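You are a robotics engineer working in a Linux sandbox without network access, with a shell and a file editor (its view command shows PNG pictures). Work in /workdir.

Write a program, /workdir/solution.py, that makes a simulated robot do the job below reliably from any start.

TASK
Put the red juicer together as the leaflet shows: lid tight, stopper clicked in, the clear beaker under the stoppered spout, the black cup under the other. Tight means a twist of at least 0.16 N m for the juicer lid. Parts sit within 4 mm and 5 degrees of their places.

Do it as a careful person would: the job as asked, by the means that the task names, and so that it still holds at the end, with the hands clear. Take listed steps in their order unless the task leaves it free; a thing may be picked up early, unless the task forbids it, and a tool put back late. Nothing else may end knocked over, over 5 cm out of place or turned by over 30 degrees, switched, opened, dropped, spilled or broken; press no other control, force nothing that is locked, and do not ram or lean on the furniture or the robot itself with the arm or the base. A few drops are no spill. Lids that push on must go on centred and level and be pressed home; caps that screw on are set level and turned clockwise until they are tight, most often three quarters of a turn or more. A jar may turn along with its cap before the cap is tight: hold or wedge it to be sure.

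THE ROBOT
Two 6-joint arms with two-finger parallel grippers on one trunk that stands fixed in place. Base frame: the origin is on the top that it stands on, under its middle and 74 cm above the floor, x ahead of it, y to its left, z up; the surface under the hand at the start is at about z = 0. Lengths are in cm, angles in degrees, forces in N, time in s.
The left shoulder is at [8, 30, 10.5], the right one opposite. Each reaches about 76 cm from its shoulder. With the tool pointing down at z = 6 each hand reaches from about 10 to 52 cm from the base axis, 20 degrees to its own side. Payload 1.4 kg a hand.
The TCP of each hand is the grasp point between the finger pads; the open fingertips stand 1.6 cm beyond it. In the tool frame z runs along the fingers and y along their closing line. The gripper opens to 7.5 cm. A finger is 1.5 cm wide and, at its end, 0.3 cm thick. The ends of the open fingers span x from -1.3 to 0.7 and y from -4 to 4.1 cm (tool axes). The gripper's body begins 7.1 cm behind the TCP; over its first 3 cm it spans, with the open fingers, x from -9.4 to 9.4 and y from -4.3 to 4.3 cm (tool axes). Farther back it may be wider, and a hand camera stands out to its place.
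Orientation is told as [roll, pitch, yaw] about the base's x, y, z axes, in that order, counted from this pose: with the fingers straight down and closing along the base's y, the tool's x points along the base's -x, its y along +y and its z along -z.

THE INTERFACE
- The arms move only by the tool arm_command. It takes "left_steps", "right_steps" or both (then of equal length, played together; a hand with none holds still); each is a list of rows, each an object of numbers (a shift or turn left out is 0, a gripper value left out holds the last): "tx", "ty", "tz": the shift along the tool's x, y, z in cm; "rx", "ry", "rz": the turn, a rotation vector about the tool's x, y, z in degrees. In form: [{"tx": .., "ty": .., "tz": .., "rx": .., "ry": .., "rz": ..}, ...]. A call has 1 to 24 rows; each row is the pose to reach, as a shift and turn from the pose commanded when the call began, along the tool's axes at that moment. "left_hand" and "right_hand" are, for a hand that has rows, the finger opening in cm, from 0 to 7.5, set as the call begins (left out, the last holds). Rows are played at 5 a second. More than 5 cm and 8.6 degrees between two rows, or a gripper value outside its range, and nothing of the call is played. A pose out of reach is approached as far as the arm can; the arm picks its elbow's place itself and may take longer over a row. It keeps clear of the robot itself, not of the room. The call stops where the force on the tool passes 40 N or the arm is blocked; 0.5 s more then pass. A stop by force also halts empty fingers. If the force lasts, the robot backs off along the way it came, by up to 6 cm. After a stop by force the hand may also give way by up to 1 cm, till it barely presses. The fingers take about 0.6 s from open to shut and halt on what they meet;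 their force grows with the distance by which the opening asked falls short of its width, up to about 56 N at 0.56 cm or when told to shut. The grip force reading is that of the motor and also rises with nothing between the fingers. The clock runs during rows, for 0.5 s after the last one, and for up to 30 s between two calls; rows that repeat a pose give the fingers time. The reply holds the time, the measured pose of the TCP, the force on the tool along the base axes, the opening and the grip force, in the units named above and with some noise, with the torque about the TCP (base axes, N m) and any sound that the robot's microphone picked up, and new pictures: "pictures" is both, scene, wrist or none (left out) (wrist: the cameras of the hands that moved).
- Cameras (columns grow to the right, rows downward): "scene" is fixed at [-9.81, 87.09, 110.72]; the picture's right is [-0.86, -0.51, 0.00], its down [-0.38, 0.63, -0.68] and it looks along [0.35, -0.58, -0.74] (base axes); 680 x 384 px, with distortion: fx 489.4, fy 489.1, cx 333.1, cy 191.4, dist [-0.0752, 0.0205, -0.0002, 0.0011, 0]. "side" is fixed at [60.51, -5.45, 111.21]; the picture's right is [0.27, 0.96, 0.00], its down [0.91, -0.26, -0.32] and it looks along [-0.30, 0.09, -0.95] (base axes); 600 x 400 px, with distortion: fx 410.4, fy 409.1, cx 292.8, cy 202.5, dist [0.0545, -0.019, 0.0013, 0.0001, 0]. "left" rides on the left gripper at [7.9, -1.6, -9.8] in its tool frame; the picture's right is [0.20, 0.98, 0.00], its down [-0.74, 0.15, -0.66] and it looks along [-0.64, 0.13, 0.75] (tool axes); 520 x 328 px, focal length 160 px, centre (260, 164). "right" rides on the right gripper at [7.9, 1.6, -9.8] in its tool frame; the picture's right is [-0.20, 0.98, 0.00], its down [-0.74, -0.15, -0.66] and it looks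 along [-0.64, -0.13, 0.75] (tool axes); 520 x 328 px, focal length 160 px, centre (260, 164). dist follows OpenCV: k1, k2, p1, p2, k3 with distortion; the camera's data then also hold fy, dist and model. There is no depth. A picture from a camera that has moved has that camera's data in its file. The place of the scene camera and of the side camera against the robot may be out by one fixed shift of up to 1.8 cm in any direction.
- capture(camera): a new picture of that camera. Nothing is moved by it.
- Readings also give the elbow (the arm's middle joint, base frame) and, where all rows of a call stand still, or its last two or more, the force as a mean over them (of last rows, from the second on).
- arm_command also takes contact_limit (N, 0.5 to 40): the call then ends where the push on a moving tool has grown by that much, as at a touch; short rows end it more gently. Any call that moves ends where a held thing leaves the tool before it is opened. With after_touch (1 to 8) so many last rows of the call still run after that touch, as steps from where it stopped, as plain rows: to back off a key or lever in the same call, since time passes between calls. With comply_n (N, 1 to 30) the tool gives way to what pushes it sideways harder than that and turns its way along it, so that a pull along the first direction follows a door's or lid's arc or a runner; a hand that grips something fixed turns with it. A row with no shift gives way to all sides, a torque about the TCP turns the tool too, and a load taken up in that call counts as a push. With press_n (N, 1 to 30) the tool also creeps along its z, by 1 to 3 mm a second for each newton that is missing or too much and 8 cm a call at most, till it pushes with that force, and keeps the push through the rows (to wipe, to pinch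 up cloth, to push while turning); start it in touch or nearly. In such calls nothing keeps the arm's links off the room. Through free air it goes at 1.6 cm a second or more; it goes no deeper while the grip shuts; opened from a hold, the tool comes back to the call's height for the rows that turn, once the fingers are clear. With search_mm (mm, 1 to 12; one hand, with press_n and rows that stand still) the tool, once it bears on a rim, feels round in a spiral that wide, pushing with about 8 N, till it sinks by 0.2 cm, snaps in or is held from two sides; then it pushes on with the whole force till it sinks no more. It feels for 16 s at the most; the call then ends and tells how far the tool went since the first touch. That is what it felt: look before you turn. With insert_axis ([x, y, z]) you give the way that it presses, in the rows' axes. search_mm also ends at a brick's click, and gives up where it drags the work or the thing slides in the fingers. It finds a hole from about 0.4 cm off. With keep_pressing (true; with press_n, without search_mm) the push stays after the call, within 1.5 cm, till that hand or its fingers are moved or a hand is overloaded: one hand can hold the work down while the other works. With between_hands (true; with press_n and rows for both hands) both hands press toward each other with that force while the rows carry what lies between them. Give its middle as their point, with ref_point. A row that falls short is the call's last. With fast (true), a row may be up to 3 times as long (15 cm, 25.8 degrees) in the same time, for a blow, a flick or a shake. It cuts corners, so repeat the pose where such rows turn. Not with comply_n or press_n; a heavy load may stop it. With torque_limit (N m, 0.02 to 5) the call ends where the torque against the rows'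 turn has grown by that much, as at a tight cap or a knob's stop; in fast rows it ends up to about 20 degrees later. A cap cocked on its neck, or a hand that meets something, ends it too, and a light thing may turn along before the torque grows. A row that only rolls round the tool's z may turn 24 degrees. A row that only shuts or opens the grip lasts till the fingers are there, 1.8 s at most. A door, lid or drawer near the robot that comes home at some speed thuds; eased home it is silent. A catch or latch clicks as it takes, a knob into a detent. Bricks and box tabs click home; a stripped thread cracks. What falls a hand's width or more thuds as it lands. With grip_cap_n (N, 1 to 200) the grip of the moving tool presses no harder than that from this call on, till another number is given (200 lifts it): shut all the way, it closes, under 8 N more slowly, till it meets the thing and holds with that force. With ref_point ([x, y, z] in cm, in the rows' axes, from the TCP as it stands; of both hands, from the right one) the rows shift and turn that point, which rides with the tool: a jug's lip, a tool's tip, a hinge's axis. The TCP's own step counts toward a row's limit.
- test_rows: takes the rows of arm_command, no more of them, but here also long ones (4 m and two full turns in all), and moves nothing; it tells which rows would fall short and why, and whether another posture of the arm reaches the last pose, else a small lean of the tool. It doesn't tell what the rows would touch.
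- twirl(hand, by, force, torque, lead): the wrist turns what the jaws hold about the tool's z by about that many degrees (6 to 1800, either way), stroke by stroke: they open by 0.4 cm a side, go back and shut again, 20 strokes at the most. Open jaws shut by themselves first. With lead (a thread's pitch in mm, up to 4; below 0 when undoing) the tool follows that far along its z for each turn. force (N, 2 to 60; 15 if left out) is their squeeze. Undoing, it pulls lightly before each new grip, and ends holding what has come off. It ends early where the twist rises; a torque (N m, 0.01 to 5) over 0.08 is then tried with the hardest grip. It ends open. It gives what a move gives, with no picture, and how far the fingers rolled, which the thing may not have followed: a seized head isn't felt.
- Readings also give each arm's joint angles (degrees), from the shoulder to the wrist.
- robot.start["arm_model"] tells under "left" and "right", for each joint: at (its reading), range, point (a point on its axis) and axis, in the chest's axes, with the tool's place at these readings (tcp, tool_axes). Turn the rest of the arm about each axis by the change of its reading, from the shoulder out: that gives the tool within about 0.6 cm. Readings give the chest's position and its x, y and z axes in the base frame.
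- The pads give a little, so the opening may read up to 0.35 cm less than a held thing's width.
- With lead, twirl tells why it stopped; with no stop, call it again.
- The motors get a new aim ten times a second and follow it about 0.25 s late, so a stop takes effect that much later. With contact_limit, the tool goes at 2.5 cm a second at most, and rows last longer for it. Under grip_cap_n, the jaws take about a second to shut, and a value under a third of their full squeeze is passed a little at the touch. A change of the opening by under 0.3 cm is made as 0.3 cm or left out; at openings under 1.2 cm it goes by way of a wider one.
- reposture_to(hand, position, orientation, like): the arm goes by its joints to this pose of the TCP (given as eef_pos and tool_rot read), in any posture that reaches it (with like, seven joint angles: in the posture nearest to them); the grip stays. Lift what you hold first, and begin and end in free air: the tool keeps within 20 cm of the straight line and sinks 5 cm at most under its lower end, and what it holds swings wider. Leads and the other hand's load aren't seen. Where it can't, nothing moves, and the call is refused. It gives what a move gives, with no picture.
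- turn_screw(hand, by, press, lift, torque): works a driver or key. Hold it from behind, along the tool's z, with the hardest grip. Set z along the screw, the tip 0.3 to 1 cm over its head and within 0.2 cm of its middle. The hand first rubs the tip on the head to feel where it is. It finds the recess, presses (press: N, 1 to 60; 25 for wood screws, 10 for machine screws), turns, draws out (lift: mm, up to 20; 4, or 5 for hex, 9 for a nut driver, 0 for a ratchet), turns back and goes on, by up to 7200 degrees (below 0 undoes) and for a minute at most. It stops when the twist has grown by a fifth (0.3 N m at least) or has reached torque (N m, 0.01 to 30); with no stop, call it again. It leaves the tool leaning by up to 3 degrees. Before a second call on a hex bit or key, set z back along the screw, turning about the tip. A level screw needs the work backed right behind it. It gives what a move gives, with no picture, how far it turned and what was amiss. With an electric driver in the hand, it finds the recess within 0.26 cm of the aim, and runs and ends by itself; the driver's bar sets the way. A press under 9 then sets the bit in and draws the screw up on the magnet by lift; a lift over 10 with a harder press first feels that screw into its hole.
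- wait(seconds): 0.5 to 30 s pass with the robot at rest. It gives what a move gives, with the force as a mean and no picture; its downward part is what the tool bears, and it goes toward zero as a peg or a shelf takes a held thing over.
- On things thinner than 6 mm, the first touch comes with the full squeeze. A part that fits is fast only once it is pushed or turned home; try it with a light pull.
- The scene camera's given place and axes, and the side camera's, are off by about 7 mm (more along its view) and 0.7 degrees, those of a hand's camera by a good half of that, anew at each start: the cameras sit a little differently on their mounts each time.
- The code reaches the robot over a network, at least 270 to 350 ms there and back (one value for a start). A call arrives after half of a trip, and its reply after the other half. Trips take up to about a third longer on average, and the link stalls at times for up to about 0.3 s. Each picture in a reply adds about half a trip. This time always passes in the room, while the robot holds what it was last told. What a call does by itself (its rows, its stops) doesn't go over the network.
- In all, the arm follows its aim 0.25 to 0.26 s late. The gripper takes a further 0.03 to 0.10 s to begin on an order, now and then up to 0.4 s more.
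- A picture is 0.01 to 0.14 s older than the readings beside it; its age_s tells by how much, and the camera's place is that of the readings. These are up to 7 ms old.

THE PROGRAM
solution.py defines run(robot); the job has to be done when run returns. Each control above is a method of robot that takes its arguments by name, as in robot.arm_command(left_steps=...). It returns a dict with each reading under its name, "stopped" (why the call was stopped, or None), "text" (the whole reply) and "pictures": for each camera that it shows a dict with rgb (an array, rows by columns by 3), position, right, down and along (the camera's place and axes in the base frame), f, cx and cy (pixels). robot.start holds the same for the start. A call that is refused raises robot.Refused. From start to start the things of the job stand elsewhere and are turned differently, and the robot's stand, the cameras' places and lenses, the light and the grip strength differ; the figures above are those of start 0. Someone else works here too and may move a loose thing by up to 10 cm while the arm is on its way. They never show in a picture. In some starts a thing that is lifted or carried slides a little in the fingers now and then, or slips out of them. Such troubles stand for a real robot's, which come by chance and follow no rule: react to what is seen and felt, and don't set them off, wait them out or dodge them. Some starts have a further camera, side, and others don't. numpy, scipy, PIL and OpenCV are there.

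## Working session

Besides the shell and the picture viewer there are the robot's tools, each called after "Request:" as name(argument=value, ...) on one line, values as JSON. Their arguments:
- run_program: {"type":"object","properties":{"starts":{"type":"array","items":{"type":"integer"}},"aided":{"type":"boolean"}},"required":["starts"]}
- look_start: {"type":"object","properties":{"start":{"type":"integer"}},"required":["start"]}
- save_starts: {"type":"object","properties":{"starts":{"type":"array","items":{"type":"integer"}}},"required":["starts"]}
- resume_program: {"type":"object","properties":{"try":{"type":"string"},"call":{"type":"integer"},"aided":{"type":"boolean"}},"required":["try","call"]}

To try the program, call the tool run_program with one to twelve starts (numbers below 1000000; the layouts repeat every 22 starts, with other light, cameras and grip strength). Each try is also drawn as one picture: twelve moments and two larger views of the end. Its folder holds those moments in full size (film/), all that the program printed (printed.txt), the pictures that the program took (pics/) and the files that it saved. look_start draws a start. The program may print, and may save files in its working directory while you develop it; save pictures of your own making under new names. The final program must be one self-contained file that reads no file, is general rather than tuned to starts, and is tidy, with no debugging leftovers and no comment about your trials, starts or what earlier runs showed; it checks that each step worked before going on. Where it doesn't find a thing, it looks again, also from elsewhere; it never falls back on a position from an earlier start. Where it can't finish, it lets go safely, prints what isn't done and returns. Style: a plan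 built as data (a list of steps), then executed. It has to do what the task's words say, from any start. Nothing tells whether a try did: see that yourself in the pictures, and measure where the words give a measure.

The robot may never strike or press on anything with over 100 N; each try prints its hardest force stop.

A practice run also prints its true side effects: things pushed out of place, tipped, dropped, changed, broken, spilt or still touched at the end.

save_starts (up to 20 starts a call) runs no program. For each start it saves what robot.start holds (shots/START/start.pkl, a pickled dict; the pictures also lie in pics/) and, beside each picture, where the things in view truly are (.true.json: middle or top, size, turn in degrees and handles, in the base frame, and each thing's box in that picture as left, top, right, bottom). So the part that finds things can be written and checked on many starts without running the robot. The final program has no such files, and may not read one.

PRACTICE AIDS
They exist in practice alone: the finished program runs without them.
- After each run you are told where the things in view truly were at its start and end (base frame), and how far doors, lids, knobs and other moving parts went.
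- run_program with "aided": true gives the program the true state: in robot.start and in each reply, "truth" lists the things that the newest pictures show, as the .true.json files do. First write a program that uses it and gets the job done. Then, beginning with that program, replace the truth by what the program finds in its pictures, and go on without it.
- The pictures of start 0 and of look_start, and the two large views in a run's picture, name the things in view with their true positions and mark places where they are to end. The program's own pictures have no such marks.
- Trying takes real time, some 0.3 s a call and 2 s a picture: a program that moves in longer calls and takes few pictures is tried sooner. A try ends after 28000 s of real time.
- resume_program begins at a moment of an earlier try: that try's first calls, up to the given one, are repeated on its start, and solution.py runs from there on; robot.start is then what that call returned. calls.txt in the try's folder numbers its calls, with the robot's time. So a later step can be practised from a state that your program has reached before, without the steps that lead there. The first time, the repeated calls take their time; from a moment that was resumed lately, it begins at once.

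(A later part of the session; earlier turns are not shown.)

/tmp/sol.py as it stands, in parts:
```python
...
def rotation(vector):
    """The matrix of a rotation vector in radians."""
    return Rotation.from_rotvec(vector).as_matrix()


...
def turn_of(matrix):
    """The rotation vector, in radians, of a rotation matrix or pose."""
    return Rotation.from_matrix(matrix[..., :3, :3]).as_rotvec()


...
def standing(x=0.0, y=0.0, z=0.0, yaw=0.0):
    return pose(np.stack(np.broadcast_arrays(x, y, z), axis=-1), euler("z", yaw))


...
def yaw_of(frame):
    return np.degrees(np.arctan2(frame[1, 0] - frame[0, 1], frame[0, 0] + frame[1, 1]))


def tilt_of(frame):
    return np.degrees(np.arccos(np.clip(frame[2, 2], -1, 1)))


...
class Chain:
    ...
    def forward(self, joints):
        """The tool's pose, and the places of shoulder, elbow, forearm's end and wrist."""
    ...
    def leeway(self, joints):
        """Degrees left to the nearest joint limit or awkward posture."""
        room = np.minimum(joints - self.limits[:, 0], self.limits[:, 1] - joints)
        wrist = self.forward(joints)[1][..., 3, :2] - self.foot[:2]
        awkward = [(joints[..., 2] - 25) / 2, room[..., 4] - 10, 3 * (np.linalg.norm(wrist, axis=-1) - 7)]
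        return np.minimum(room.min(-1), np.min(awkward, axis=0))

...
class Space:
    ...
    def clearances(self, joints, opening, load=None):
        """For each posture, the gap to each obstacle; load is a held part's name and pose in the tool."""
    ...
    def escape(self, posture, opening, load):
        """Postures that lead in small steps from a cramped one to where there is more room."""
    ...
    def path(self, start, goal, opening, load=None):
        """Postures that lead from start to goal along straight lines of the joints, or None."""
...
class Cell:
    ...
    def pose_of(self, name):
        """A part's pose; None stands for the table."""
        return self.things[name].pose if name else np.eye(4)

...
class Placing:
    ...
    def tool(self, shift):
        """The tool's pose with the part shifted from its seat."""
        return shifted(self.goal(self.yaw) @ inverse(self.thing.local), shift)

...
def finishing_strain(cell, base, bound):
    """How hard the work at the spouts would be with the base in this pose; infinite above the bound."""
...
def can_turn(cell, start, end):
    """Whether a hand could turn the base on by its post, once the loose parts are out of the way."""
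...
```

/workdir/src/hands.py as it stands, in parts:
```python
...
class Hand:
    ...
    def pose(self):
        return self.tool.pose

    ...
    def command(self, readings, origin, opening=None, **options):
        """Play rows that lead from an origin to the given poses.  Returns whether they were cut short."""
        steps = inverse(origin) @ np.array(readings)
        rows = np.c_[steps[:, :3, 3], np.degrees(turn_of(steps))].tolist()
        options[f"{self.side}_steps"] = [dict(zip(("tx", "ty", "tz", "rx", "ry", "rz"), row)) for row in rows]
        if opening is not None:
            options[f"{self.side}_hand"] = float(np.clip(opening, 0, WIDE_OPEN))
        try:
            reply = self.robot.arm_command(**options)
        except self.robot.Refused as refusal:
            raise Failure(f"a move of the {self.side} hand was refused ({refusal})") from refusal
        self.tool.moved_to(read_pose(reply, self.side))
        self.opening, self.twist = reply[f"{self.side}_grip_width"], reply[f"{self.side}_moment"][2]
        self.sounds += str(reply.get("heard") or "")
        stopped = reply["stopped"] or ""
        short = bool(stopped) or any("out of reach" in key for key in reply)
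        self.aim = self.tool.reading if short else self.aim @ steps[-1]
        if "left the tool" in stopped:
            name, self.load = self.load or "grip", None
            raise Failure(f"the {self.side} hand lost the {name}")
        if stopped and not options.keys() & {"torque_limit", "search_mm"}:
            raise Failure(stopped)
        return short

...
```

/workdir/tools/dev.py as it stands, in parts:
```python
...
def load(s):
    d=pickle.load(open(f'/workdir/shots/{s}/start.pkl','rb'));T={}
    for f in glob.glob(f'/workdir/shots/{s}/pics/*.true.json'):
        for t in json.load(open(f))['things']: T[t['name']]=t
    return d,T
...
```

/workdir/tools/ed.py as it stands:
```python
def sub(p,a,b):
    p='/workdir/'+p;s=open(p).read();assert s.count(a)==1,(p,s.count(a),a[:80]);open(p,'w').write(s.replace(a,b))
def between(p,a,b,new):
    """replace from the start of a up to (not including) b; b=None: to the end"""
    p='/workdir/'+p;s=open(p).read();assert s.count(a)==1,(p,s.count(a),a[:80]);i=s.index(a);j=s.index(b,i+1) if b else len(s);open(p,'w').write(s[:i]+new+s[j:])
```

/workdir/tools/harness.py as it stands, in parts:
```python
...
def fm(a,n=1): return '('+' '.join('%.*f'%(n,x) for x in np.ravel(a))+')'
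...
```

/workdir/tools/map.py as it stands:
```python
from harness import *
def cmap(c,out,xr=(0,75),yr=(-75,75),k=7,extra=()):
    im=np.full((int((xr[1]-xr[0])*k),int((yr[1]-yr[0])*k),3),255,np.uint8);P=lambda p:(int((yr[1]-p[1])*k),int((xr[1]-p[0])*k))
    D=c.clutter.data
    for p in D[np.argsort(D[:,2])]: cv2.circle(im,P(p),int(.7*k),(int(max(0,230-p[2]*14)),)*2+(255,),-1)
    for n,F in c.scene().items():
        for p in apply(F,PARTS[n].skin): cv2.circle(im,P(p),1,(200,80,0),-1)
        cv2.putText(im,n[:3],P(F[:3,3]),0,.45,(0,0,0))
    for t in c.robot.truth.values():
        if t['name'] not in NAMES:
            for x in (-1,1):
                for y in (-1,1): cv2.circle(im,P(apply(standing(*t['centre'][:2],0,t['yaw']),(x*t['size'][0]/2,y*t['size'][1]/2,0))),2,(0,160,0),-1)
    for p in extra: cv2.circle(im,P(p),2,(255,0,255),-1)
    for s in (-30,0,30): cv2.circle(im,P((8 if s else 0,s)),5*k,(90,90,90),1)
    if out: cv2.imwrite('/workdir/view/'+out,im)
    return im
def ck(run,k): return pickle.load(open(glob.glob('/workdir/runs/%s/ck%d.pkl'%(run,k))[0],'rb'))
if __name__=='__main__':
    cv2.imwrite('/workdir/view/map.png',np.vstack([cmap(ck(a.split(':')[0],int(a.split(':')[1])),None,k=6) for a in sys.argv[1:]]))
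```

```bash
cd /workdir; cat > /tmp/e.py <<'EOF'
from ed import *
sub('/workdir/src/hands.py','''        rows = np.c_[steps[:, :3, 3], np.degrees(turn_of(steps))].tolist()
''','''        shifts, turns = steps[:, :3, 3], turn_of(steps)
        rows = np.c_[shifts, np.degrees(turns)].tolist()
''')
sub('/workdir/src/hands.py','self.aim @ steps[-1]','self.aim @ pose(shifts[-1], rotation(turns[-1]))')
sub('/workdir/tools/kinsim.py',"h.tool.reading=h.aim=r","h.tool.reading=h.aim=pose(r[:3,3],rotation(turn_of(r)))")
EOF
tools/py /tmp/e.py; cat > tools/ks.sh <<'EOF'
#!/bin/bash
# ks.sh "opts" a b c ... : kinsim on two cores
o=$1; shift; printf '%s\n' "$@" | xargs -P2 -n1 /workdir/tools/py /workdir/tools/kinsim.py $o 2>&1 | sort -n | cut -c1-${W:-330}
EOF
chmod +x tools/ks.sh; time tools/ks.sh '' $(seq 0 21)
```

```text
                                                                                              ~~^^^^^^^^^^^
                                                                                              ~~^^^^^^^^^^^
                                                                                              ~~^^^^^^^^^^^
                                                       ~~~~~~~~~~~~~~~~~~~^^^^^^^^^
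                                                ~~~~~~~~~~~~~~~^^^^^^^^^^^^^^^^^^^^^
                                             ~~~~~~~~~~~~~^^^^^^^^^
                                             ~~~~~~~~~~~~~^^^^^^^^^
                                             ~~~~~~~~~~~~~^^^^^^^^^
                                             ~~~~~~~~~~~~~^^^^^^^^^
                                            ~~~~~~~^^^^^^^^^^^^^^^^^^^^^^^^^^^^^^^
                                            ~~~~~~~^^^^^^^^^^^^^^^^^^^^^^^^^^^^^^^
                                            ~~~~~~~^^^^^^^^^^^^^^^^^^^^^^^^^^^^^^^
                             ~~^^^^^^^
                    ~~~~~~~~~~~~~^^^^^^^^^^^^
                   ~~~~~~~~~~~~~^^^^^^^^^^^^^^^^^^^
                   ~~~~~~~~~~~~~^^^^^^^^^^^^^^^^^^^
               ~~~~~~^^^^^^^^^^^^^^^^^^^^^^^^
               ~~~~~~^^^^^^^^^^^^^^^^^^^^^^^^
               ~~~~~~^^^^^^^^^^^^^^^^^^^^^^^^
             ~~~~^^^^^^^^^^^^^^^^^^^^^^^^^^^^^^^^^^^
            ~~~~^^^^^
            ~~~~^^^^^
            ~~~~^^^^^
            ~~~~^^^^^
           ~~~~~~~~~~^^^^^^^^^^^^^^^^^^^^^^^^^^^^^^^^^^^^^^^^^^^^^^^^^^^^^^^^^^
           ~~~~~~~~~~~~~~~~~~~~^^^^^^^^^^^^^^^^^^^^^
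           ~~~~~~~~~~~~~~~~~~~~^^^^^^^^^^^^^^^^^^^^^
           ~~~~~~~~~~~~~~~~~~~~^^^^^^^^^^^^^^^^^^^^^
        ~~~~~~~~^^^^^^^^^^^^^^^^^^^^^^^^
       ~~~~~~~~^^^^^^^^^^^^^^^^^^^^^^^^^^^^^^^
       ~~~~~~~~^^^^^^^^^^^^^^^^^^^^^^^^^^^^^^^
       ~~~~~~~~^^^^^^^^^^^^^^^^^^^^^^^^^^^^^^^
       ~~~~~~~~~~^^^^^^^^^^^^^^^^^^^^^^^^^^
       ~~~~~~~~~~^^^^^^^^^^^^^^^^^^^^^^^^^^
    action(*arguments)
    action(*arguments)
    action(*arguments)
    action(*arguments)
    any(succeeds("let go", let_go, cell) for _ in range(2))
    any(succeeds("let go", let_go, cell) for _ in range(2))
    back_off(cell, hand, min(hand.opening + 1.5, WIDE_OPEN))
    cell.travel(hand, thing.pose @ far, opening)
    cell.travel(hand, thing.pose @ far, opening)
    cell.travel(hand, thing.pose @ far, opening)
    hand.glide(*hand.pose @ way_out(cell, hand, hand.pose, opening), pace=2 * GENTLE)
    if hand.is_at(target, spreads(2.5, 10)):
    if hand.is_at(target, spreads(2.5, 10)):
    if succeeds(aim, action, cell, *arguments):
    if succeeds(aim, action, cell, *arguments):
    if succeeds(aim, action, cell, *arguments):
    legs = [(start, twist_between(start, end)) for start, end in zip((self.pose, *targets), targets)]
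    log('%s:%s%.0f%s'%(n[:3],h.side[0],180-tilt_of(g),'' if s.on else '>'+fm(s.local[:2,3])));tr(c,n,h,g,s)
    log('%s:%s%.0f%s'%(n[:3],h.side[0],180-tilt_of(g),'' if s.on else '>'+fm(s.local[:2,3])));tr(c,n,h,g,s)
    log('%s:%s%.0f%s'%(n[:3],h.side[0],180-tilt_of(g),'' if s.on else '>'+fm(s.local[:2,3])));tr(c,n,h,g,s)
    pick(cell, hand, name, grip)
    pick(cell, hand, name, grip)
    pick(cell, hand, name, grip)
    postures = space.path(hand.joints, space.chain.solve(target), max(hand.opening, opening or 0), load)
    print(a,play(c,k),flush=True)
    print(a,play(c,k),flush=True)
    print(a,play(c,k),flush=True)
    print(a,play(c,k),flush=True)
    raise LinAlgError("SVD did not converge")
    raise LinAlgError("SVD did not converge")
    raise LinAlgError("SVD did not converge")
    reach(cell, hand, name, grip, PARTS[name].grip.opening)
    reach(cell, hand, name, grip, PARTS[name].grip.opening)
    reach(cell, hand, name, grip, PARTS[name].grip.opening)
    return (np.abs(twist_between(self.pose, target)) < within).all()
    return (np.abs(twist_between(self.pose, target)) < within).all()
    return Rotation.from_matrix(matrix[..., :3, :3]).as_rotvec()
    return Rotation.from_matrix(matrix[..., :3, :3]).as_rotvec()
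    return Rotation.from_matrix(matrix[..., :3, :3]).as_rotvec()
    return np.c_[np.minimum(np.transpose(rooms), FAR), self.gaps_to_things(spheres)]
    return np.r_[end[:3, 3] - start[:3, 3], turn_of(end[:3, :3] @ start[:3, :3].T)]
    return np.r_[end[:3, 3] - start[:3, 3], turn_of(end[:3, :3] @ start[:3, :3].T)]
    return np.r_[end[:3, 3] - start[:3, 3], turn_of(end[:3, :3] @ start[:3, :3].T)]
    return tree.query(points, eps=0.05, distance_upper_bound=FAR + radii.max())[0] - radii
    rooms = [gaps(self.clutter, points, radii + 1.2).min(-1)]
    route = self.route(start, goal, opening, load, ((0, 2.9), (0, 1.7)))
    t0=time.process_time();r=pa(sp,*a);t=time.process_time()-t0
    tools, rooms = self.chain.forward(ends)[0], self.clearances(ends, opening, load)
    transfer(cell, name, *with_room(cell, partial(choose_transfer, name=name), ends))
    transfer(cell, name, *with_room(cell, partial(choose_transfer, name=name), ends))
    transfer(cell, name, *with_room(cell, partial(choose_transfer, name=name), ends))
    u, s, vh = gufunc(a, signature=signature)
    u, s, vh = gufunc(a, signature=signature)
    u, s, vh = gufunc(a, signature=signature)
    with contextlib.redirect_stdout(out): ok=job.carry_out(c,*step)
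    with contextlib.redirect_stdout(out): ok=job.carry_out(c,*step)
    with contextlib.redirect_stdout(out): ok=job.carry_out(c,*step)
    with contextlib.redirect_stdout(out): ok=job.carry_out(c,*step)
    ~~~^^^^^^^^^^^^^^^^^^^^^^^^^^^^^^^^^^^^^^^^^^^^^^^^^^^^
    ~~~~^^^^^^^^^^^^^^^^^^^^^^^^
    ~~~~^^^^^^^^^^^^^^^^^^^^^^^^
    ~~~~^^^^^^^^^^^^^^^^^^^^^^^^
    ~~~~~^^^^^^^^^^^^^^^^^^^^^^^^^^^^^^^^^^^^^^^^^^^^^^^^^^
    ~~~~~^^^^^^^^^^^^^^^^^^^^^^^^^^^^^^^^^^^^^^^^^^^^^^^^^^
    ~~~~~^^^^^^^^^^^^^^^^^^^^^^^^^^^^^^^^^^^^^^^^^^^^^^^^^^
    ~~~~~~^^^^^^^^^^^^
    ~~~~~~^^^^^^^^^^^^
    ~~~~~~^^^^^^^^^^^^
    ~~~~~~^^^^^^^^^^^^
    ~~~~~~~~^^^^^^^^^^^^^^^^^^^^^^^^^^^^^^^^^^^^^^^^^^^^^^^^
    ~~~~~~~~^^^^^^^^^^^^^^^^^^^^^^^^^^^^^^^^^^^^^^^^^^^^^^^^^^^^^^^^^^^^^^^^^^^^^^^^^
    ~~~~~~~~^^^^^^^^^^^^^^^^^^^^^^^^^^^^^^^^^^^^^^^^^^^^^^^^^^^^^^^^^^^^^^^^^^^^^^^^^
    ~~~~~~~~^^^^^^^^^^^^^^^^^^^^^^^^^^^^^^^^^^^^^^^^^^^^^^^^^^^^^^^^^^^^^^^^^^^^^^^^^
    ~~~~~~~~~~^^^^^^^^^^^^^^^^^^^^^^^^^^^^^^^^^^^^^^^^^^^^^^^^^^^^^^^^^^^^^^^^^^^^^^^
    ~~~~~~~~~~~^^^^^^^^^^^^^^^^^^^^^^^^^^^^^^^^^
    ~~~~~~~~~~~^^^^^^^^^^^^^^^^^^^^^^^^^^^^^^^^^
    ~~~~~~~~~~~^^^^^^^^^^^^^^^^^^^^^^^^^^^^^^^^^
  File "/workdir/src/cell.py", line 202, in travel
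  File "/workdir/src/cell.py", line 206, in travel
  File "/workdir/src/cell.py", line 206, in travel
  File "/workdir/src/geometry.py", line 28, in turn_of
  File "/workdir/src/geometry.py", line 28, in turn_of
  File "/workdir/src/geometry.py", line 28, in turn_of
  File "/workdir/src/geometry.py", line 74, in twist_between
  File "/workdir/src/geometry.py", line 74, in twist_between
  File "/workdir/src/geometry.py", line 74, in twist_between
  File "/workdir/src/handling.py", line 147, in back_off
  File "/workdir/src/handling.py", line 156, in reach
  File "/workdir/src/handling.py", line 156, in reach
  File "/workdir/src/handling.py", line 156, in reach
  File "/workdir/src/handling.py", line 198, in pick
  File "/workdir/src/handling.py", line 198, in pick
  File "/workdir/src/handling.py", line 198, in pick
  File "/workdir/src/handling.py", line 366, in transfer
  File "/workdir/src/handling.py", line 366, in transfer
  File "/workdir/src/handling.py", line 366, in transfer
  File "/workdir/src/handling.py", line 428, in let_go
  File "/workdir/src/hands.py", line 122, in is_at
  File "/workdir/src/hands.py", line 122, in is_at
  File "/workdir/src/hands.py", line 97, in glide
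  File "/workdir/src/job.py", line 169, in fit
  File "/workdir/src/job.py", line 169, in fit
  File "/workdir/src/job.py", line 169, in fit
  File "/workdir/src/job.py", line 272, in succeeds
  File "/workdir/src/job.py", line 272, in succeeds
  File "/workdir/src/job.py", line 272, in succeeds
  File "/workdir/src/job.py", line 272, in succeeds
  File "/workdir/src/job.py", line 282, in carry_out
  File "/workdir/src/job.py", line 282, in carry_out
  File "/workdir/src/job.py", line 282, in carry_out
  File "/workdir/src/job.py", line 284, in <genexpr>
  File "/workdir/src/job.py", line 284, in carry_out
  File "/workdir/src/planning.py", line 113, in path
  File "/workdir/src/planning.py", line 123, in route
  File "/workdir/src/planning.py", line 23, in gaps
  File "/workdir/src/planning.py", line 59, in gaps_to_things
  File "/workdir/src/planning.py", line 82, in clearances
  File "/workdir/tools/kinsim.py", line 47, in transfer
  File "/workdir/tools/kinsim.py", line 47, in transfer
  File "/workdir/tools/kinsim.py", line 47, in transfer
  File "/workdir/tools/kinsim.py", line 55, in path
  File "/workdir/tools/kinsim.py", line 64, in play
  File "/workdir/tools/kinsim.py", line 64, in play
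  File "/workdir/tools/kinsim.py", line 64, in play
  File "/workdir/tools/kinsim.py", line 64, in play
  File "/workdir/tools/kinsim.py", line 87, in <module>
  File "/workdir/tools/kinsim.py", line 87, in <module>
  File "/workdir/tools/kinsim.py", line 87, in <module>
  File "/workdir/tools/kinsim.py", line 87, in <module>
  File "scipy/spatial/_ckdtree.pyx", line 794, in scipy.spatial._ckdtree.cKDTree.query
  File "scipy/spatial/transform/_rotation.pyx", line 1159, in scipy.spatial.transform._rotation.Rotation.from_matrix
  File "scipy/spatial/transform/_rotation.pyx", line 1159, in scipy.spatial.transform._rotation.Rotation.from_matrix
  File "scipy/spatial/transform/_rotation.pyx", line 1159, in scipy.spatial.transform._rotation.Rotation.from_matrix
  bend = np.arccos(np.clip((np.abs(span) ** 2 - upper ** 2 - fore ** 2) / (2 * upper * fore), -1, 1))
  bend = np.arccos(np.clip((np.abs(span) ** 2 - upper ** 2 - fore ** 2) / (2 * upper * fore), -1, 1))
  bend = np.arccos(np.clip((np.abs(span) ** 2 - upper ** 2 - fore ** 2) / (2 * upper * fore), -1, 1))
  bend = np.arccos(np.clip((np.abs(span) ** 2 - upper ** 2 - fore ** 2) / (2 * upper * fore), -1, 1))
  r = _umath_linalg.det(a, signature=signature)
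  r = _umath_linalg.det(a, signature=signature)
  r = _umath_linalg.det(a, signature=signature)
  r=h.aim@inverse(origin)@np.array(readings)[-1];h.tool.reading=h.aim=r
  r=h.aim@inverse(origin)@np.array(readings)[-1];h.tool.reading=h.aim=r
  r=h.aim@inverse(origin)@np.array(readings)[-1];h.tool.reading=h.aim=r
  r=h.aim@inverse(origin)@np.array(readings)[-1];h.tool.reading=h.aim=r
  r=h.aim@inverse(origin)@np.array(readings)[-1];h.tool.reading=h.aim=r
  r=h.aim@inverse(origin)@np.array(readings)[-1];h.tool.reading=h.aim=r
  r=h.aim@inverse(origin)@np.array(readings)[-1];h.tool.reading=h.aim=r
  return pose(-frame[:3, :3].T @ frame[:3, 3], frame[:3, :3].T)
  return pose(-frame[:3, :3].T @ frame[:3, 3], frame[:3, :3].T)
  return pose(-frame[:3, :3].T @ frame[:3, 3], frame[:3, :3].T)
  shoulder = np.angle((self.links[0] + self.links[1] * np.exp(-1j * elbow)) / span)
  shoulder = np.angle((self.links[0] + self.links[1] * np.exp(-1j * elbow)) / span)
  shoulder = np.angle((self.links[0] + self.links[1] * np.exp(-1j * elbow)) / span)
  shoulder = np.angle((self.links[0] + self.links[1] * np.exp(-1j * elbow)) / span)
  shoulder = np.angle((self.links[0] + self.links[1] * np.exp(-1j * elbow)) / span)
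numpy/linalg/_linalg.py:2431: RuntimeWarning: invalid value encountered in det
numpy/linalg/_linalg.py:2431: RuntimeWarning: invalid value encountered in det
numpy/linalg/_linalg.py:2431: RuntimeWarning: invalid value encountered in det
/workdir/src/geometry.py:43: RuntimeWarning: overflow encountered in matmul
/workdir/src/geometry.py:43: RuntimeWarning: overflow encountered in matmul
/workdir/src/geometry.py:43: RuntimeWarning: overflow encountered in matmul
/workdir/src/kinematics.py:94: RuntimeWarning: overflow encountered in scalar power
/workdir/src/kinematics.py:94: RuntimeWarning: overflow encountered in scalar power
/workdir/src/kinematics.py:94: RuntimeWarning: overflow encountered in scalar power
/workdir/src/kinematics.py:94: RuntimeWarning: overflow encountered in scalar power
/workdir/src/kinematics.py:96: RuntimeWarning: invalid value encountered in divide
/workdir/src/kinematics.py:96: RuntimeWarning: invalid value encountered in scalar divide
/workdir/src/kinematics.py:96: RuntimeWarning: invalid value encountered in scalar divide
/workdir/src/kinematics.py:96: RuntimeWarning: invalid value encountered in scalar divide
/workdir/src/kinematics.py:96: RuntimeWarning: invalid value encountered in scalar divide
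/workdir/tools/kinsim.py:23: RuntimeWarning: invalid value encountered in matmul
/workdir/tools/kinsim.py:23: RuntimeWarning: invalid value encountered in matmul
/workdir/tools/kinsim.py:23: RuntimeWarning: invalid value encountered in matmul
/workdir/tools/kinsim.py:23: RuntimeWarning: invalid value encountered in matmul
/workdir/tools/kinsim.py:23: RuntimeWarning: overflow encountered in matmul
/workdir/tools/kinsim.py:23: RuntimeWarning: overflow encountered in matmul
/workdir/tools/kinsim.py:23: RuntimeWarning: overflow encountered in matmul
0 FAIL2 t32 turn-150(t24) [no grip takes the drum to its place.]
Traceback (most recent call last):
Traceback (most recent call last):
Traceback (most recent call last):
Traceback (most recent call last):
ValueError: 'x' must be finite, check for nan or inf values
numpy.linalg.LinAlgError: SVD did not converge
numpy.linalg.LinAlgError: SVD did not converge
numpy.linalg.LinAlgError: SVD did not converge
1 FAIL5 t55 turn0(t4) dru:l15>(28 52) dru:l45 wip:l35 str:l50 aug:l55 aug:l55 ~2 NOPATH aug:l55 NOPATH aug:l55 NOPATH [the left hand does not get to the auger.] [the left hand has no free way.]
2 FAIL6 t16 turn0(t2) dru:l60 wip:l50 str:l55 aug:l60 lid:l60 lid:l60 lid:l60 lid:l60 [the left hand does not get to the lid.] [the left hand has no free way.]
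3 FAIL5 t60 turn-90(t26) dru:l20>(40 52) dru:l50 wip:l45 str:l45 aug:l55 ~2 aug:l55 NOPATH aug:l55 NOPATH aug:l55 NOPATH [the left hand has no free way.]
4 FAIL4 t48 turn-75(t16) dru:l15>(36 50) dru:l60 wip:l55 str:l55 str:l55 str:l55 NOPATH str:l55 NOPATH [the left hand does not get to the strainer.] [the left hand has no free way.]
5 CRASH turn15(t4) dru:r55 wip:r50 str:r50 aug:l60>(36 2) aug:r60 aug:r60 aug:r60
6 CRASH turn0(t3) dru:l60 wip:r55 str:r55 aug:r60 lid:r55 hop:r55 hop:r55 ~4 ~4 hop:r55 ~5
7 CRASH turn0(t3) dru:l40>(38 60) dru:l50 wip:l45 str:l50 aug:l55 aug:l55 NOPATH aug:l55 aug:l55
8 FAIL6 t11 turn0(t3) dru:r60 wip:r50 str:r50 aug:r60 lid:r55 lid:r55 lid:r55 lid:r55 [the right hand does not get to the lid.] [the right hand has no free way.]
9 FAIL6 t40 turn0(t2) dru:l40 wip:l40 str:l40 aug:l55 lid:l45 lid:l45 NOPATH lid:l45 NOPATH lid:l45 NOPATH [the left hand does not get to the lid.] [the left hand has no free way.]
10 FAIL5 t32 turn-30(t9) dru:l15>(38 42) dru:l50 wip:l50 str:l55 aug:l60 aug:l60 aug:l60 NOPATH aug:l60 NOPATH [the left hand does not get to the auger.] [the left hand has no free way.]
11 FAIL5 t37 turn0(t3) dru:l20>(20 -6) dru:l45 wip:l40 str:l45 aug:l55 aug:l55 aug:l55 ~3 ~4 ~4 aug:l55 ~3 ~2 ~3 [the left hand does not get to the auger.] [the left hand has no free way.]
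12 FAIL6 t19 turn0(t3) dru:l40 wip:l40 str:l40 aug:l55 lid:l50 lid:l50 lid:l50 lid:l50 [the left hand does not get to the lid.] [the left hand has no free way.]
13 FAIL6 t17 turn0(t2) dru:l45 wip:l45 str:l45 aug:l55 lid:l55 lid:l55 NOPATH lid:l55 NOPATH lid:l55 [the left hand does not get to the lid.] [the left hand has no free way.]
14 FAIL5 t60 turn-75(t27) dru:l55 wip:l40 str:l45 aug:l55 aug:l55 aug:l55 NOPATH aug:l55 NOPATH [the left hand does not get to the auger.] [the left hand has no free way.]
15 CRASH turn0(t2) dru:r50 wip:r50 str:r45 aug:r50 lid:r45 lid:r45 lid:r45
16 FAIL1 t88 [the spouts are out of reach however the base is turned.]
17 FAIL4 t33 turn30(t12) dru:l20>(36 26) dru:l55 wip:l55 str:l55 str:l55 str:l55 NOPATH str:l55 NOPATH [the left hand does not get to the strainer.] [the left hand has no free way.]
18 FAIL6 t39 turn0(t3) dru:l15>(24 -6) dru:r50 wip:r55 str:r55 aug:r60 lid:r55 lid:r55 NOPATH lid:r55 NOPATH lid:r55 NOPATH [the right hand does not get to the lid.] [the right hand has no free way.]
19 FAIL6 t15 turn0(t4) dru:r45 wip:r40 str:r45 aug:r55 lid:r50 lid:r50 lid:r50 lid:r50 [the right hand does not get to the lid.] [the right hand has no free way.]
20 FAIL5 t30 turn90(t22) dru:l40 wip:l40 str:l40 aug:l55 aug:l55 aug:l55 aug:l55 [the left hand does not get to the auger.] [the left hand has no free way.]
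21 FAIL6 t21 turn0(t2) dru:l25>(28 60) dru:l45 wip:l50 str:l45 aug:r70 lid:l45 lid:l45 NOPATH lid:l45 NOPATH lid:l45 NOPATH [the left hand does not get to the lid.] [the left hand has no free way.]Traceback (most recent call last):
  File "/tmp/e.py", line 2, in <module>
    sub('/workdir/src/hands.py','''        rows = np.c_[steps[:, :3, 3], np.degrees(turn_of(steps))].tolist()
    ~~~^^^^^^^^^^^^^^^^^^^^^^^^^^^^^^^^^^^^^^^^^^^^^^^^^^^^^^^^^^^^^^^^^^^^^^^^^^^^^^^^^^^^^^^^^^^^^^^^^^^^^^
    ''','''        shifts, turns = steps[:, :3, 3], turn_of(steps)
    ^^^^^^^^^^^^^^^^^^^^^^^^^^^^^^^^^^^^^^^^^^^^^^^^^^^^^^^^^^^^^^
            rows = np.c_[shifts, np.degrees(turns)].tolist()
            ^^^^^^^^^^^^^^^^^^^^^^^^^^^^^^^^^^^^^^^^^^^^^^^^
    ''')
    ^^^^
  File "/workdir/tools/ed.py", line 2, in sub
    p='/workdir/'+p;s=open(p).read();assert s.count(a)==1,(p,s.count(a),a[:80]);open(p,'w').write(s.replace(a,b))
                      ~~~~^^^
FileNotFoundError: [Errno 2] No such file or directory: '/workdir//workdir/src/hands.py'

real	6m29.437s
user	12m20.531s
sys	0m24.754s
```

```bash
cd /workdir; sed -i 's#/workdir/##' /tmp/e.py; tools/py /tmp/e.py && sed -i 's#2>&1 | sort#2>/tmp/ks.err | sort#' tools/ks.sh && time tools/ks.sh '' 1 2 3 4 5 6 7 8 9 10 11 12 13 14 15 17 18 19 20 21; tail -3 /tmp/ks.err
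```

```text
1 ok t34 turn0(t4) dru:l15>(28 52) dru:l45 wip:l35 str:l50 aug:l55 lid:r55 hop:l55 pus:l65 cup:r30>(32 -24) sto:r45 bea:r50 cup:l50
2 FAIL12 t77 turn0(t3) dru:l60 wip:l50 str:l55 aug:l60 lid:l60 hop:l60 pus:l70 sto:l45 bea:r50 cup:r30>(40 -8) cup:l55 NOPATH cup:l55 NOPATH cup:l55 NOPATH cup:l55 NOPATH [the left hand has no free way.]
3 ok t83 turn-90(t25) dru:l20>(40 52) dru:l50 wip:l45 str:l45 aug:l55 lid:l45 hop:l55 pus:l60 sto:r50 bea:l50 NOPATH bea:l50 ~7 [the left hand has no free way.] cup:l45 ~7
4 ok t47 turn-75(t14) dru:l15>(36 50) dru:l60 wip:l55 str:l55 aug:l65 lid:r60 hop:l60 pus:l70 sto:r50 bea:r50 cup:r55 NOPATH cup:l40 [the right hand has no free way.]
5 ok t20 turn15(t3) dru:r55 wip:r50 str:r50 aug:l60>(36 2) aug:r60 lid:r55 hop:r55 pus:r65 sto:l50 bea:l50 cup:r45
6 ok t17 turn0(t2) dru:l60 wip:r55 str:r55 aug:r60 lid:r55 hop:r55 pus:r65 sto:l45 bea:r50 cup:r55
7 ok t19 turn0(t2) dru:l40>(38 60) dru:l50 wip:l45 str:l50 aug:l55 lid:l45 hop:l55 pus:l60 sto:l50 bea:l50 cup:r50
8 ok t19 turn0(t2) dru:r60 wip:r50 str:r50 aug:r60 lid:r55 hop:r55 pus:r65 sto:r10>(22 -6) sto:l50 bea:l50 cup:r35
9 ok t21 turn0(t2) dru:l40 wip:l40 str:l40 aug:l55 lid:l45 hop:l50 pus:l60 sto:l50 bea:l50 cup:r40
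10 ok t35 turn-30(t9) dru:l15>(38 42) dru:l50 wip:l50 str:l55 aug:l60 lid:l55 hop:l60 pus:l65 sto:r45 bea:r50 cup:r45>(28 -2) cup:l45 ~5
11 ok t30 turn0(t2) dru:l20>(20 -6) dru:l45 wip:l40 str:l45 aug:l55 lid:l45 hop:l55 pus:l55 sto:l10>(40 16) sto:l50 ~5 bea:l50 cup:l45
12 ok t19 turn0(t2) dru:l40 wip:l40 str:l40 aug:l55 lid:l50 hop:l50 pus:l60 sto:l50 ~4 bea:l50 cup:r35
13 ok t17 turn0(t2) dru:l45 wip:l45 str:l45 aug:l55 lid:l55 hop:l55 pus:l60 sto:l50 bea:l50 cup:l40
14 ok t58 turn-75(t21) dru:l55 wip:l40 str:l45 aug:l55 lid:l45 hop:l55 pus:l60 sto:r50 bea:l50 ~3 cup:l45 NOPATH cup:l40 ~5 [the left hand has no free way.]
15 FAIL12 t71 turn0(t2) dru:r50 wip:r50 str:r45 aug:r50 lid:r45 hop:r55 pus:r60 sto:r45>(28 -30) sto:l50 bea:l50 cup:r45 NOPATH cup:r45 NOPATH cup:r45 NOPATH cup:r45 NOPATH [the left hand has no free way.]
17 ok t29 turn30(t8) dru:l20>(36 26) dru:l55 wip:l55 str:l55 aug:l65 lid:r60 hop:l60 pus:l70 sto:r50 bea:r50 cup:r55
18 ok t61 turn0(t2) dru:l15>(24 -6) dru:r50 wip:r55 str:r55 aug:r60 lid:r55 hop:r55 pus:l70 sto:r50 bea:r50 ~24 cup:r45 NOPATH cup:l45 [the right hand has no free way.]
19 ok t27 turn0(t2) dru:r45 wip:r40 str:r45 aug:r55 lid:r50 hop:r55 pus:r65 sto:l50 ~3 bea:l50 NOPATH bea:l50 [the left hand has no free way.] cup:r40
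20 ok t38 turn90(t23) dru:l40 wip:l40 str:l40 aug:l55 lid:l45 hop:l50 pus:l55 sto:l50 bea:l50 cup:l40
21 ok t33 turn0(t3) dru:l25>(28 60) dru:l45 wip:l50 str:l45 aug:r70 lid:l45 hop:l55 pus:l60 ~2 sto:r50 bea:l50 ~4 cup:l40
real	6m44.603s
user	12m24.930s
sys	0m26.634s
```

```bash
cd /workdir; cat > tools/np_.py <<'EOF'
from kinsim import *
for a in sys.argv[1:]:
    sp,(s,g,op,load)=pickle.load(open(a if '/' in a else '/tmp/nopath_%s.pkl'%a,'rb'));names=['table','robot','column','clutter']+list(sp.parts)
    print(a,'load',load and load[0],'opening %.1f'%op,'base',fm(sp.parts['base'][:2,3]),'%.0f'%yaw_of(sp.parts['base']))
    def show(t,q):
        r=sp.clearances(q[None],op,load)[0];T=sp.chain.forward(q)[0]
        print('  ',t,fm(q),'tcp',fm(T[:3,3]),'tilt%.0f'%(180-tilt_of(T)),'hd%.0f'%np.degrees(np.arctan2(T[1,2],T[0,2])),'lee%.0f'%sp.chain.leeway(q),' '.join('%s%.1f'%(n[:4],x) for n,x in zip(names,r) if x<2.9))
    for t,q in(('start',s),('goal',g)):
        show(t,q);e=sp.escape(q,op,load)
        if len(e)>1: show('  esc%d'%len(e),e[-1])
    t0=time.process_time();r=sp.path(s,g,op,load);print('  path',r and len(r),'t%.1f'%(time.process_time()-t0))
EOF
tools/py tools/np_.py 2 15 3 4 14 18 19 2>&1 | tail -60
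```

```text
2 load cup opening 0.2 base (52 9) 10
   start (11 -25 134 35 46 -43) tcp (31 15 13) tilt55 hd-70 lee34 tabl2.6
     esc2 (11 -25 131 38 46 -43) tcp (31 15 14) tilt55 hd-70 lee34 
   goal (8 56 38 39 57 -27) tcp (68 14 11) tilt55 hd-50 lee7 tabl0.4 clut1.1 drum1.4
     esc3 (8 48 50 34 57 -27) tcp (66 14 12) tilt55 hd-50 lee13 tabl1.4 clut2.5 lid1.9 base2.1 wipe2.4 drum0.5
  path None t14.4
15 load None opening 2.0 base (38 -17) -92
   start (55 4 95 36 115 23) tcp (36 -2 19) tilt50 hd-22 lee35 
   goal (-45 -42 122 38 90 -0) tcp (26 49 25) tilt62 hd45 lee21 clut-1.2
  path None t13.6
3 load beaker opening 0.2 base (40 26) 90
   start (-37 -30 131 56 136 61) tcp (17 50 13) tilt50 hd107 lee30 tabl2.6
     esc2 (-37 -29 129 59 136 61) tcp (17 50 14) tilt50 hd107 lee28 
   goal (45 11 103 39 134 54) tcp (41 9 11) tilt50 hd20 lee34 tabl0.4 drum1.3
     esc5 (53 15 91 55 137 64) tcp (38 5 14) tilt50 hd20 lee31 
  path None t21.7
4 load cup opening 0.2 base (50 0) 101
   start (6 -27 140 13 86 -3) tcp (37 -34 13) tilt55 hd-11 lee35 tabl2.6 clut2.5
     esc2 (3 -25 136 14 84 -4) tcp (38 -33 14) tilt55 hd-11 lee39 
   goal (-53 43 64 20 72 -13) tcp (45 17 11) tilt55 hd31 lee19 tabl0.4 clut0.6 drum1.5
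     esc6 (-60 43 57 29 67 -18) tcp (40 20 14) tilt55 hd31 lee16 
  path None t15.1
14 load cup opening 0.2 base (38 19) 108
   start (65 25 82 29 94 4) tcp (30 -17 13) tilt45 hd-59 lee28 tabl2.6 clut1.0
     esc3 (66 18 86 31 95 5) tcp (28 -15 15) tilt45 hd-59 lee30 
   goal (-18 -30 139 28 76 -14) tcp (34 36 11) tilt45 hd-2 lee36 tabl0.4 drum1.4
     esc4 (-30 -33 133 40 68 -24) tcp (31 39 14) tilt45 hd-2 lee32 
  path None t16.9
18 load cup opening 0.2 base (45 -6) 94
   start (23 18 87 50 129 54) tcp (49 -39 13) tilt45 hd40 lee31 tabl2.6
     esc2 (23 18 85 53 129 54) tcp (49 -39 14) tilt45 hd40 lee30 
   goal (-55 35 68 39 63 -31) tcp (43 11 11) tilt45 hd14 lee22 tabl0.4 clut0.4 drum1.0
     esc4 (-60 39 54 51 60 -36) tcp (40 14 14) tilt45 hd14 lee15 
  path None t14.4
19 load None opening 3.3 base (43 -16) -90
   start (-45 -42 122 38 90 0) tcp (25 49 25) tilt62 hd45 lee21 clut-1.0
   goal (45 -18 113 64 43 -63) tcp (17 6 18) tilt50 hd-117 lee25 
  path None t4.9
```

```bash
cd /workdir; cat > /tmp/ft.py <<'EOF'
from kinsim import *
for a in sys.argv[1:]:
    c=loadck(layout(int(a))[-1]);b=c.pose_of('base');row=[]
    for t in range(-180,180,15):
        s=finishing_strain(c,b@standing(yaw=t),60)
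        ok=t==0 or can_turn(c,t-np.sign(t)*15,t)
        row.append(('[%s]' if t==0 else '%s')%(('%.0f'%s if s<99 else '-')+('' if ok else 'x')))
    print(a,fm(b[:2,3]),'%.0f:'%yaw_of(b),' '.join(row),flush=True)
EOF
(tools/py /tmp/ft.py $(seq 0 10) > /tmp/k1.txt 2>&1 & tools/py /tmp/ft.py $(seq 11 21) > /tmp/k2.txt 2>&1; wait); cat /tmp/k1.txt /tmp/k2.txt; tools/py tools/map.py 024_start37:1 024_start16:1
```

```text
0 (47 -4) -102: - 20 18 21 - - - - - - - - [-] -x -x 22x 18x 17x 19x 30x - - - -
1 (37 2) 34: 19 14 12 12 13 11 10 10 11 13 14 12 [11] 11 12 12 12 12 13 15 21 - - -
2 (52 9) 10: - - - - - 40 34 11 12 14 18 - [19] 17 - 16 36 - 38 20 - - - -
3 (40 26) 180: - 35 - - 33 12 13 16 - - - - [-] - - - 44 18 15 14 15 12 13 -
4 (50 0) 176: 25 18 16 15 39 34 34 14 16 - - - [-] - - - 50 38 34 11x 11 12 13 16
5 (47 -16) -88: 33 15 19 - - - - - - - 43 35 [33] 11 11 12 13 14 17 19 16 33 33 33
6 (43 -1) -11: - - - - 50 37 12 11 10 11 11 13 [14] 16 39 - - 37 12 12 12 14 19 -
7 (41 28) -98: 14 16 - - - - - - - - - 22 [17] 15 14 15 12 13 - 17 13 12 11 12
8 (42 -6) -95: 12 12 13 17 - - - - - - 43 34 [11] 11 10 11 12 13 14 16 34 36 39 33
9 (38 23) -93: 11 12 15 - - - - - - - 21 17 [14] 14 15 12 13 35 45 - - - 11 11
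10 (49 11) 59: - 36 34 12 12 14 17 26 17 16 14 33 [34] 34 35 17 23 - - - - - - -
11 (40 34) -90: 13 16 19 - - - - - - - - 22 [17] 15 14 15 17 13 - - - - - 13
12 (37 15) -82: 11 12 14 19 - - - - 44 18 15 14 [14] 13 11 11 12 14 13 12 32 12 11 11
13 (45 28) -85: 15 20 - - - - - - - - 20 16 [13] 13 14 13 14 18 - 21 14 12 12 13
14 (38 19) -177: 12 11 11 10 10 10 11 13 15 - - - [-] - - 22 17 15 14 14 12 12 13 15
15 (38 -17) -92: 14 16 19 24 - - - - - 20 14 12 [11] 11 11 11 11 12 13 14 13 12 15 14
16 (56 10) 130: 35x -x -x -x -x -x - - - - - - [-] - - - - - - - - - 41x 35x
17 (47 2) 77: 37 32 10 11 12 13 16 20 18 15 34 - [-] 32 13 16 - - - - - - - 49
18 (45 -6) 94: 11 10 11 11 13 14 16 19 37 34 33 37 [12] 13 16 21 - - - - - - 37 34
19 (43 -16) -90: 13 14 17 24 - - - - - - 44 35 [12] 11 10 11 12 13 14 19 - 37 - 35
20 (40 34) -160: 20 15 - 34 12 13 16 20 - - - - [-] - - - 20 16 14 14 15 18 14 -
21 (40 17) 107: 14 10 11 13 14 13 13 12 31 11 11 11 [12] 15 20 - - - - - 41 17 14 14
```

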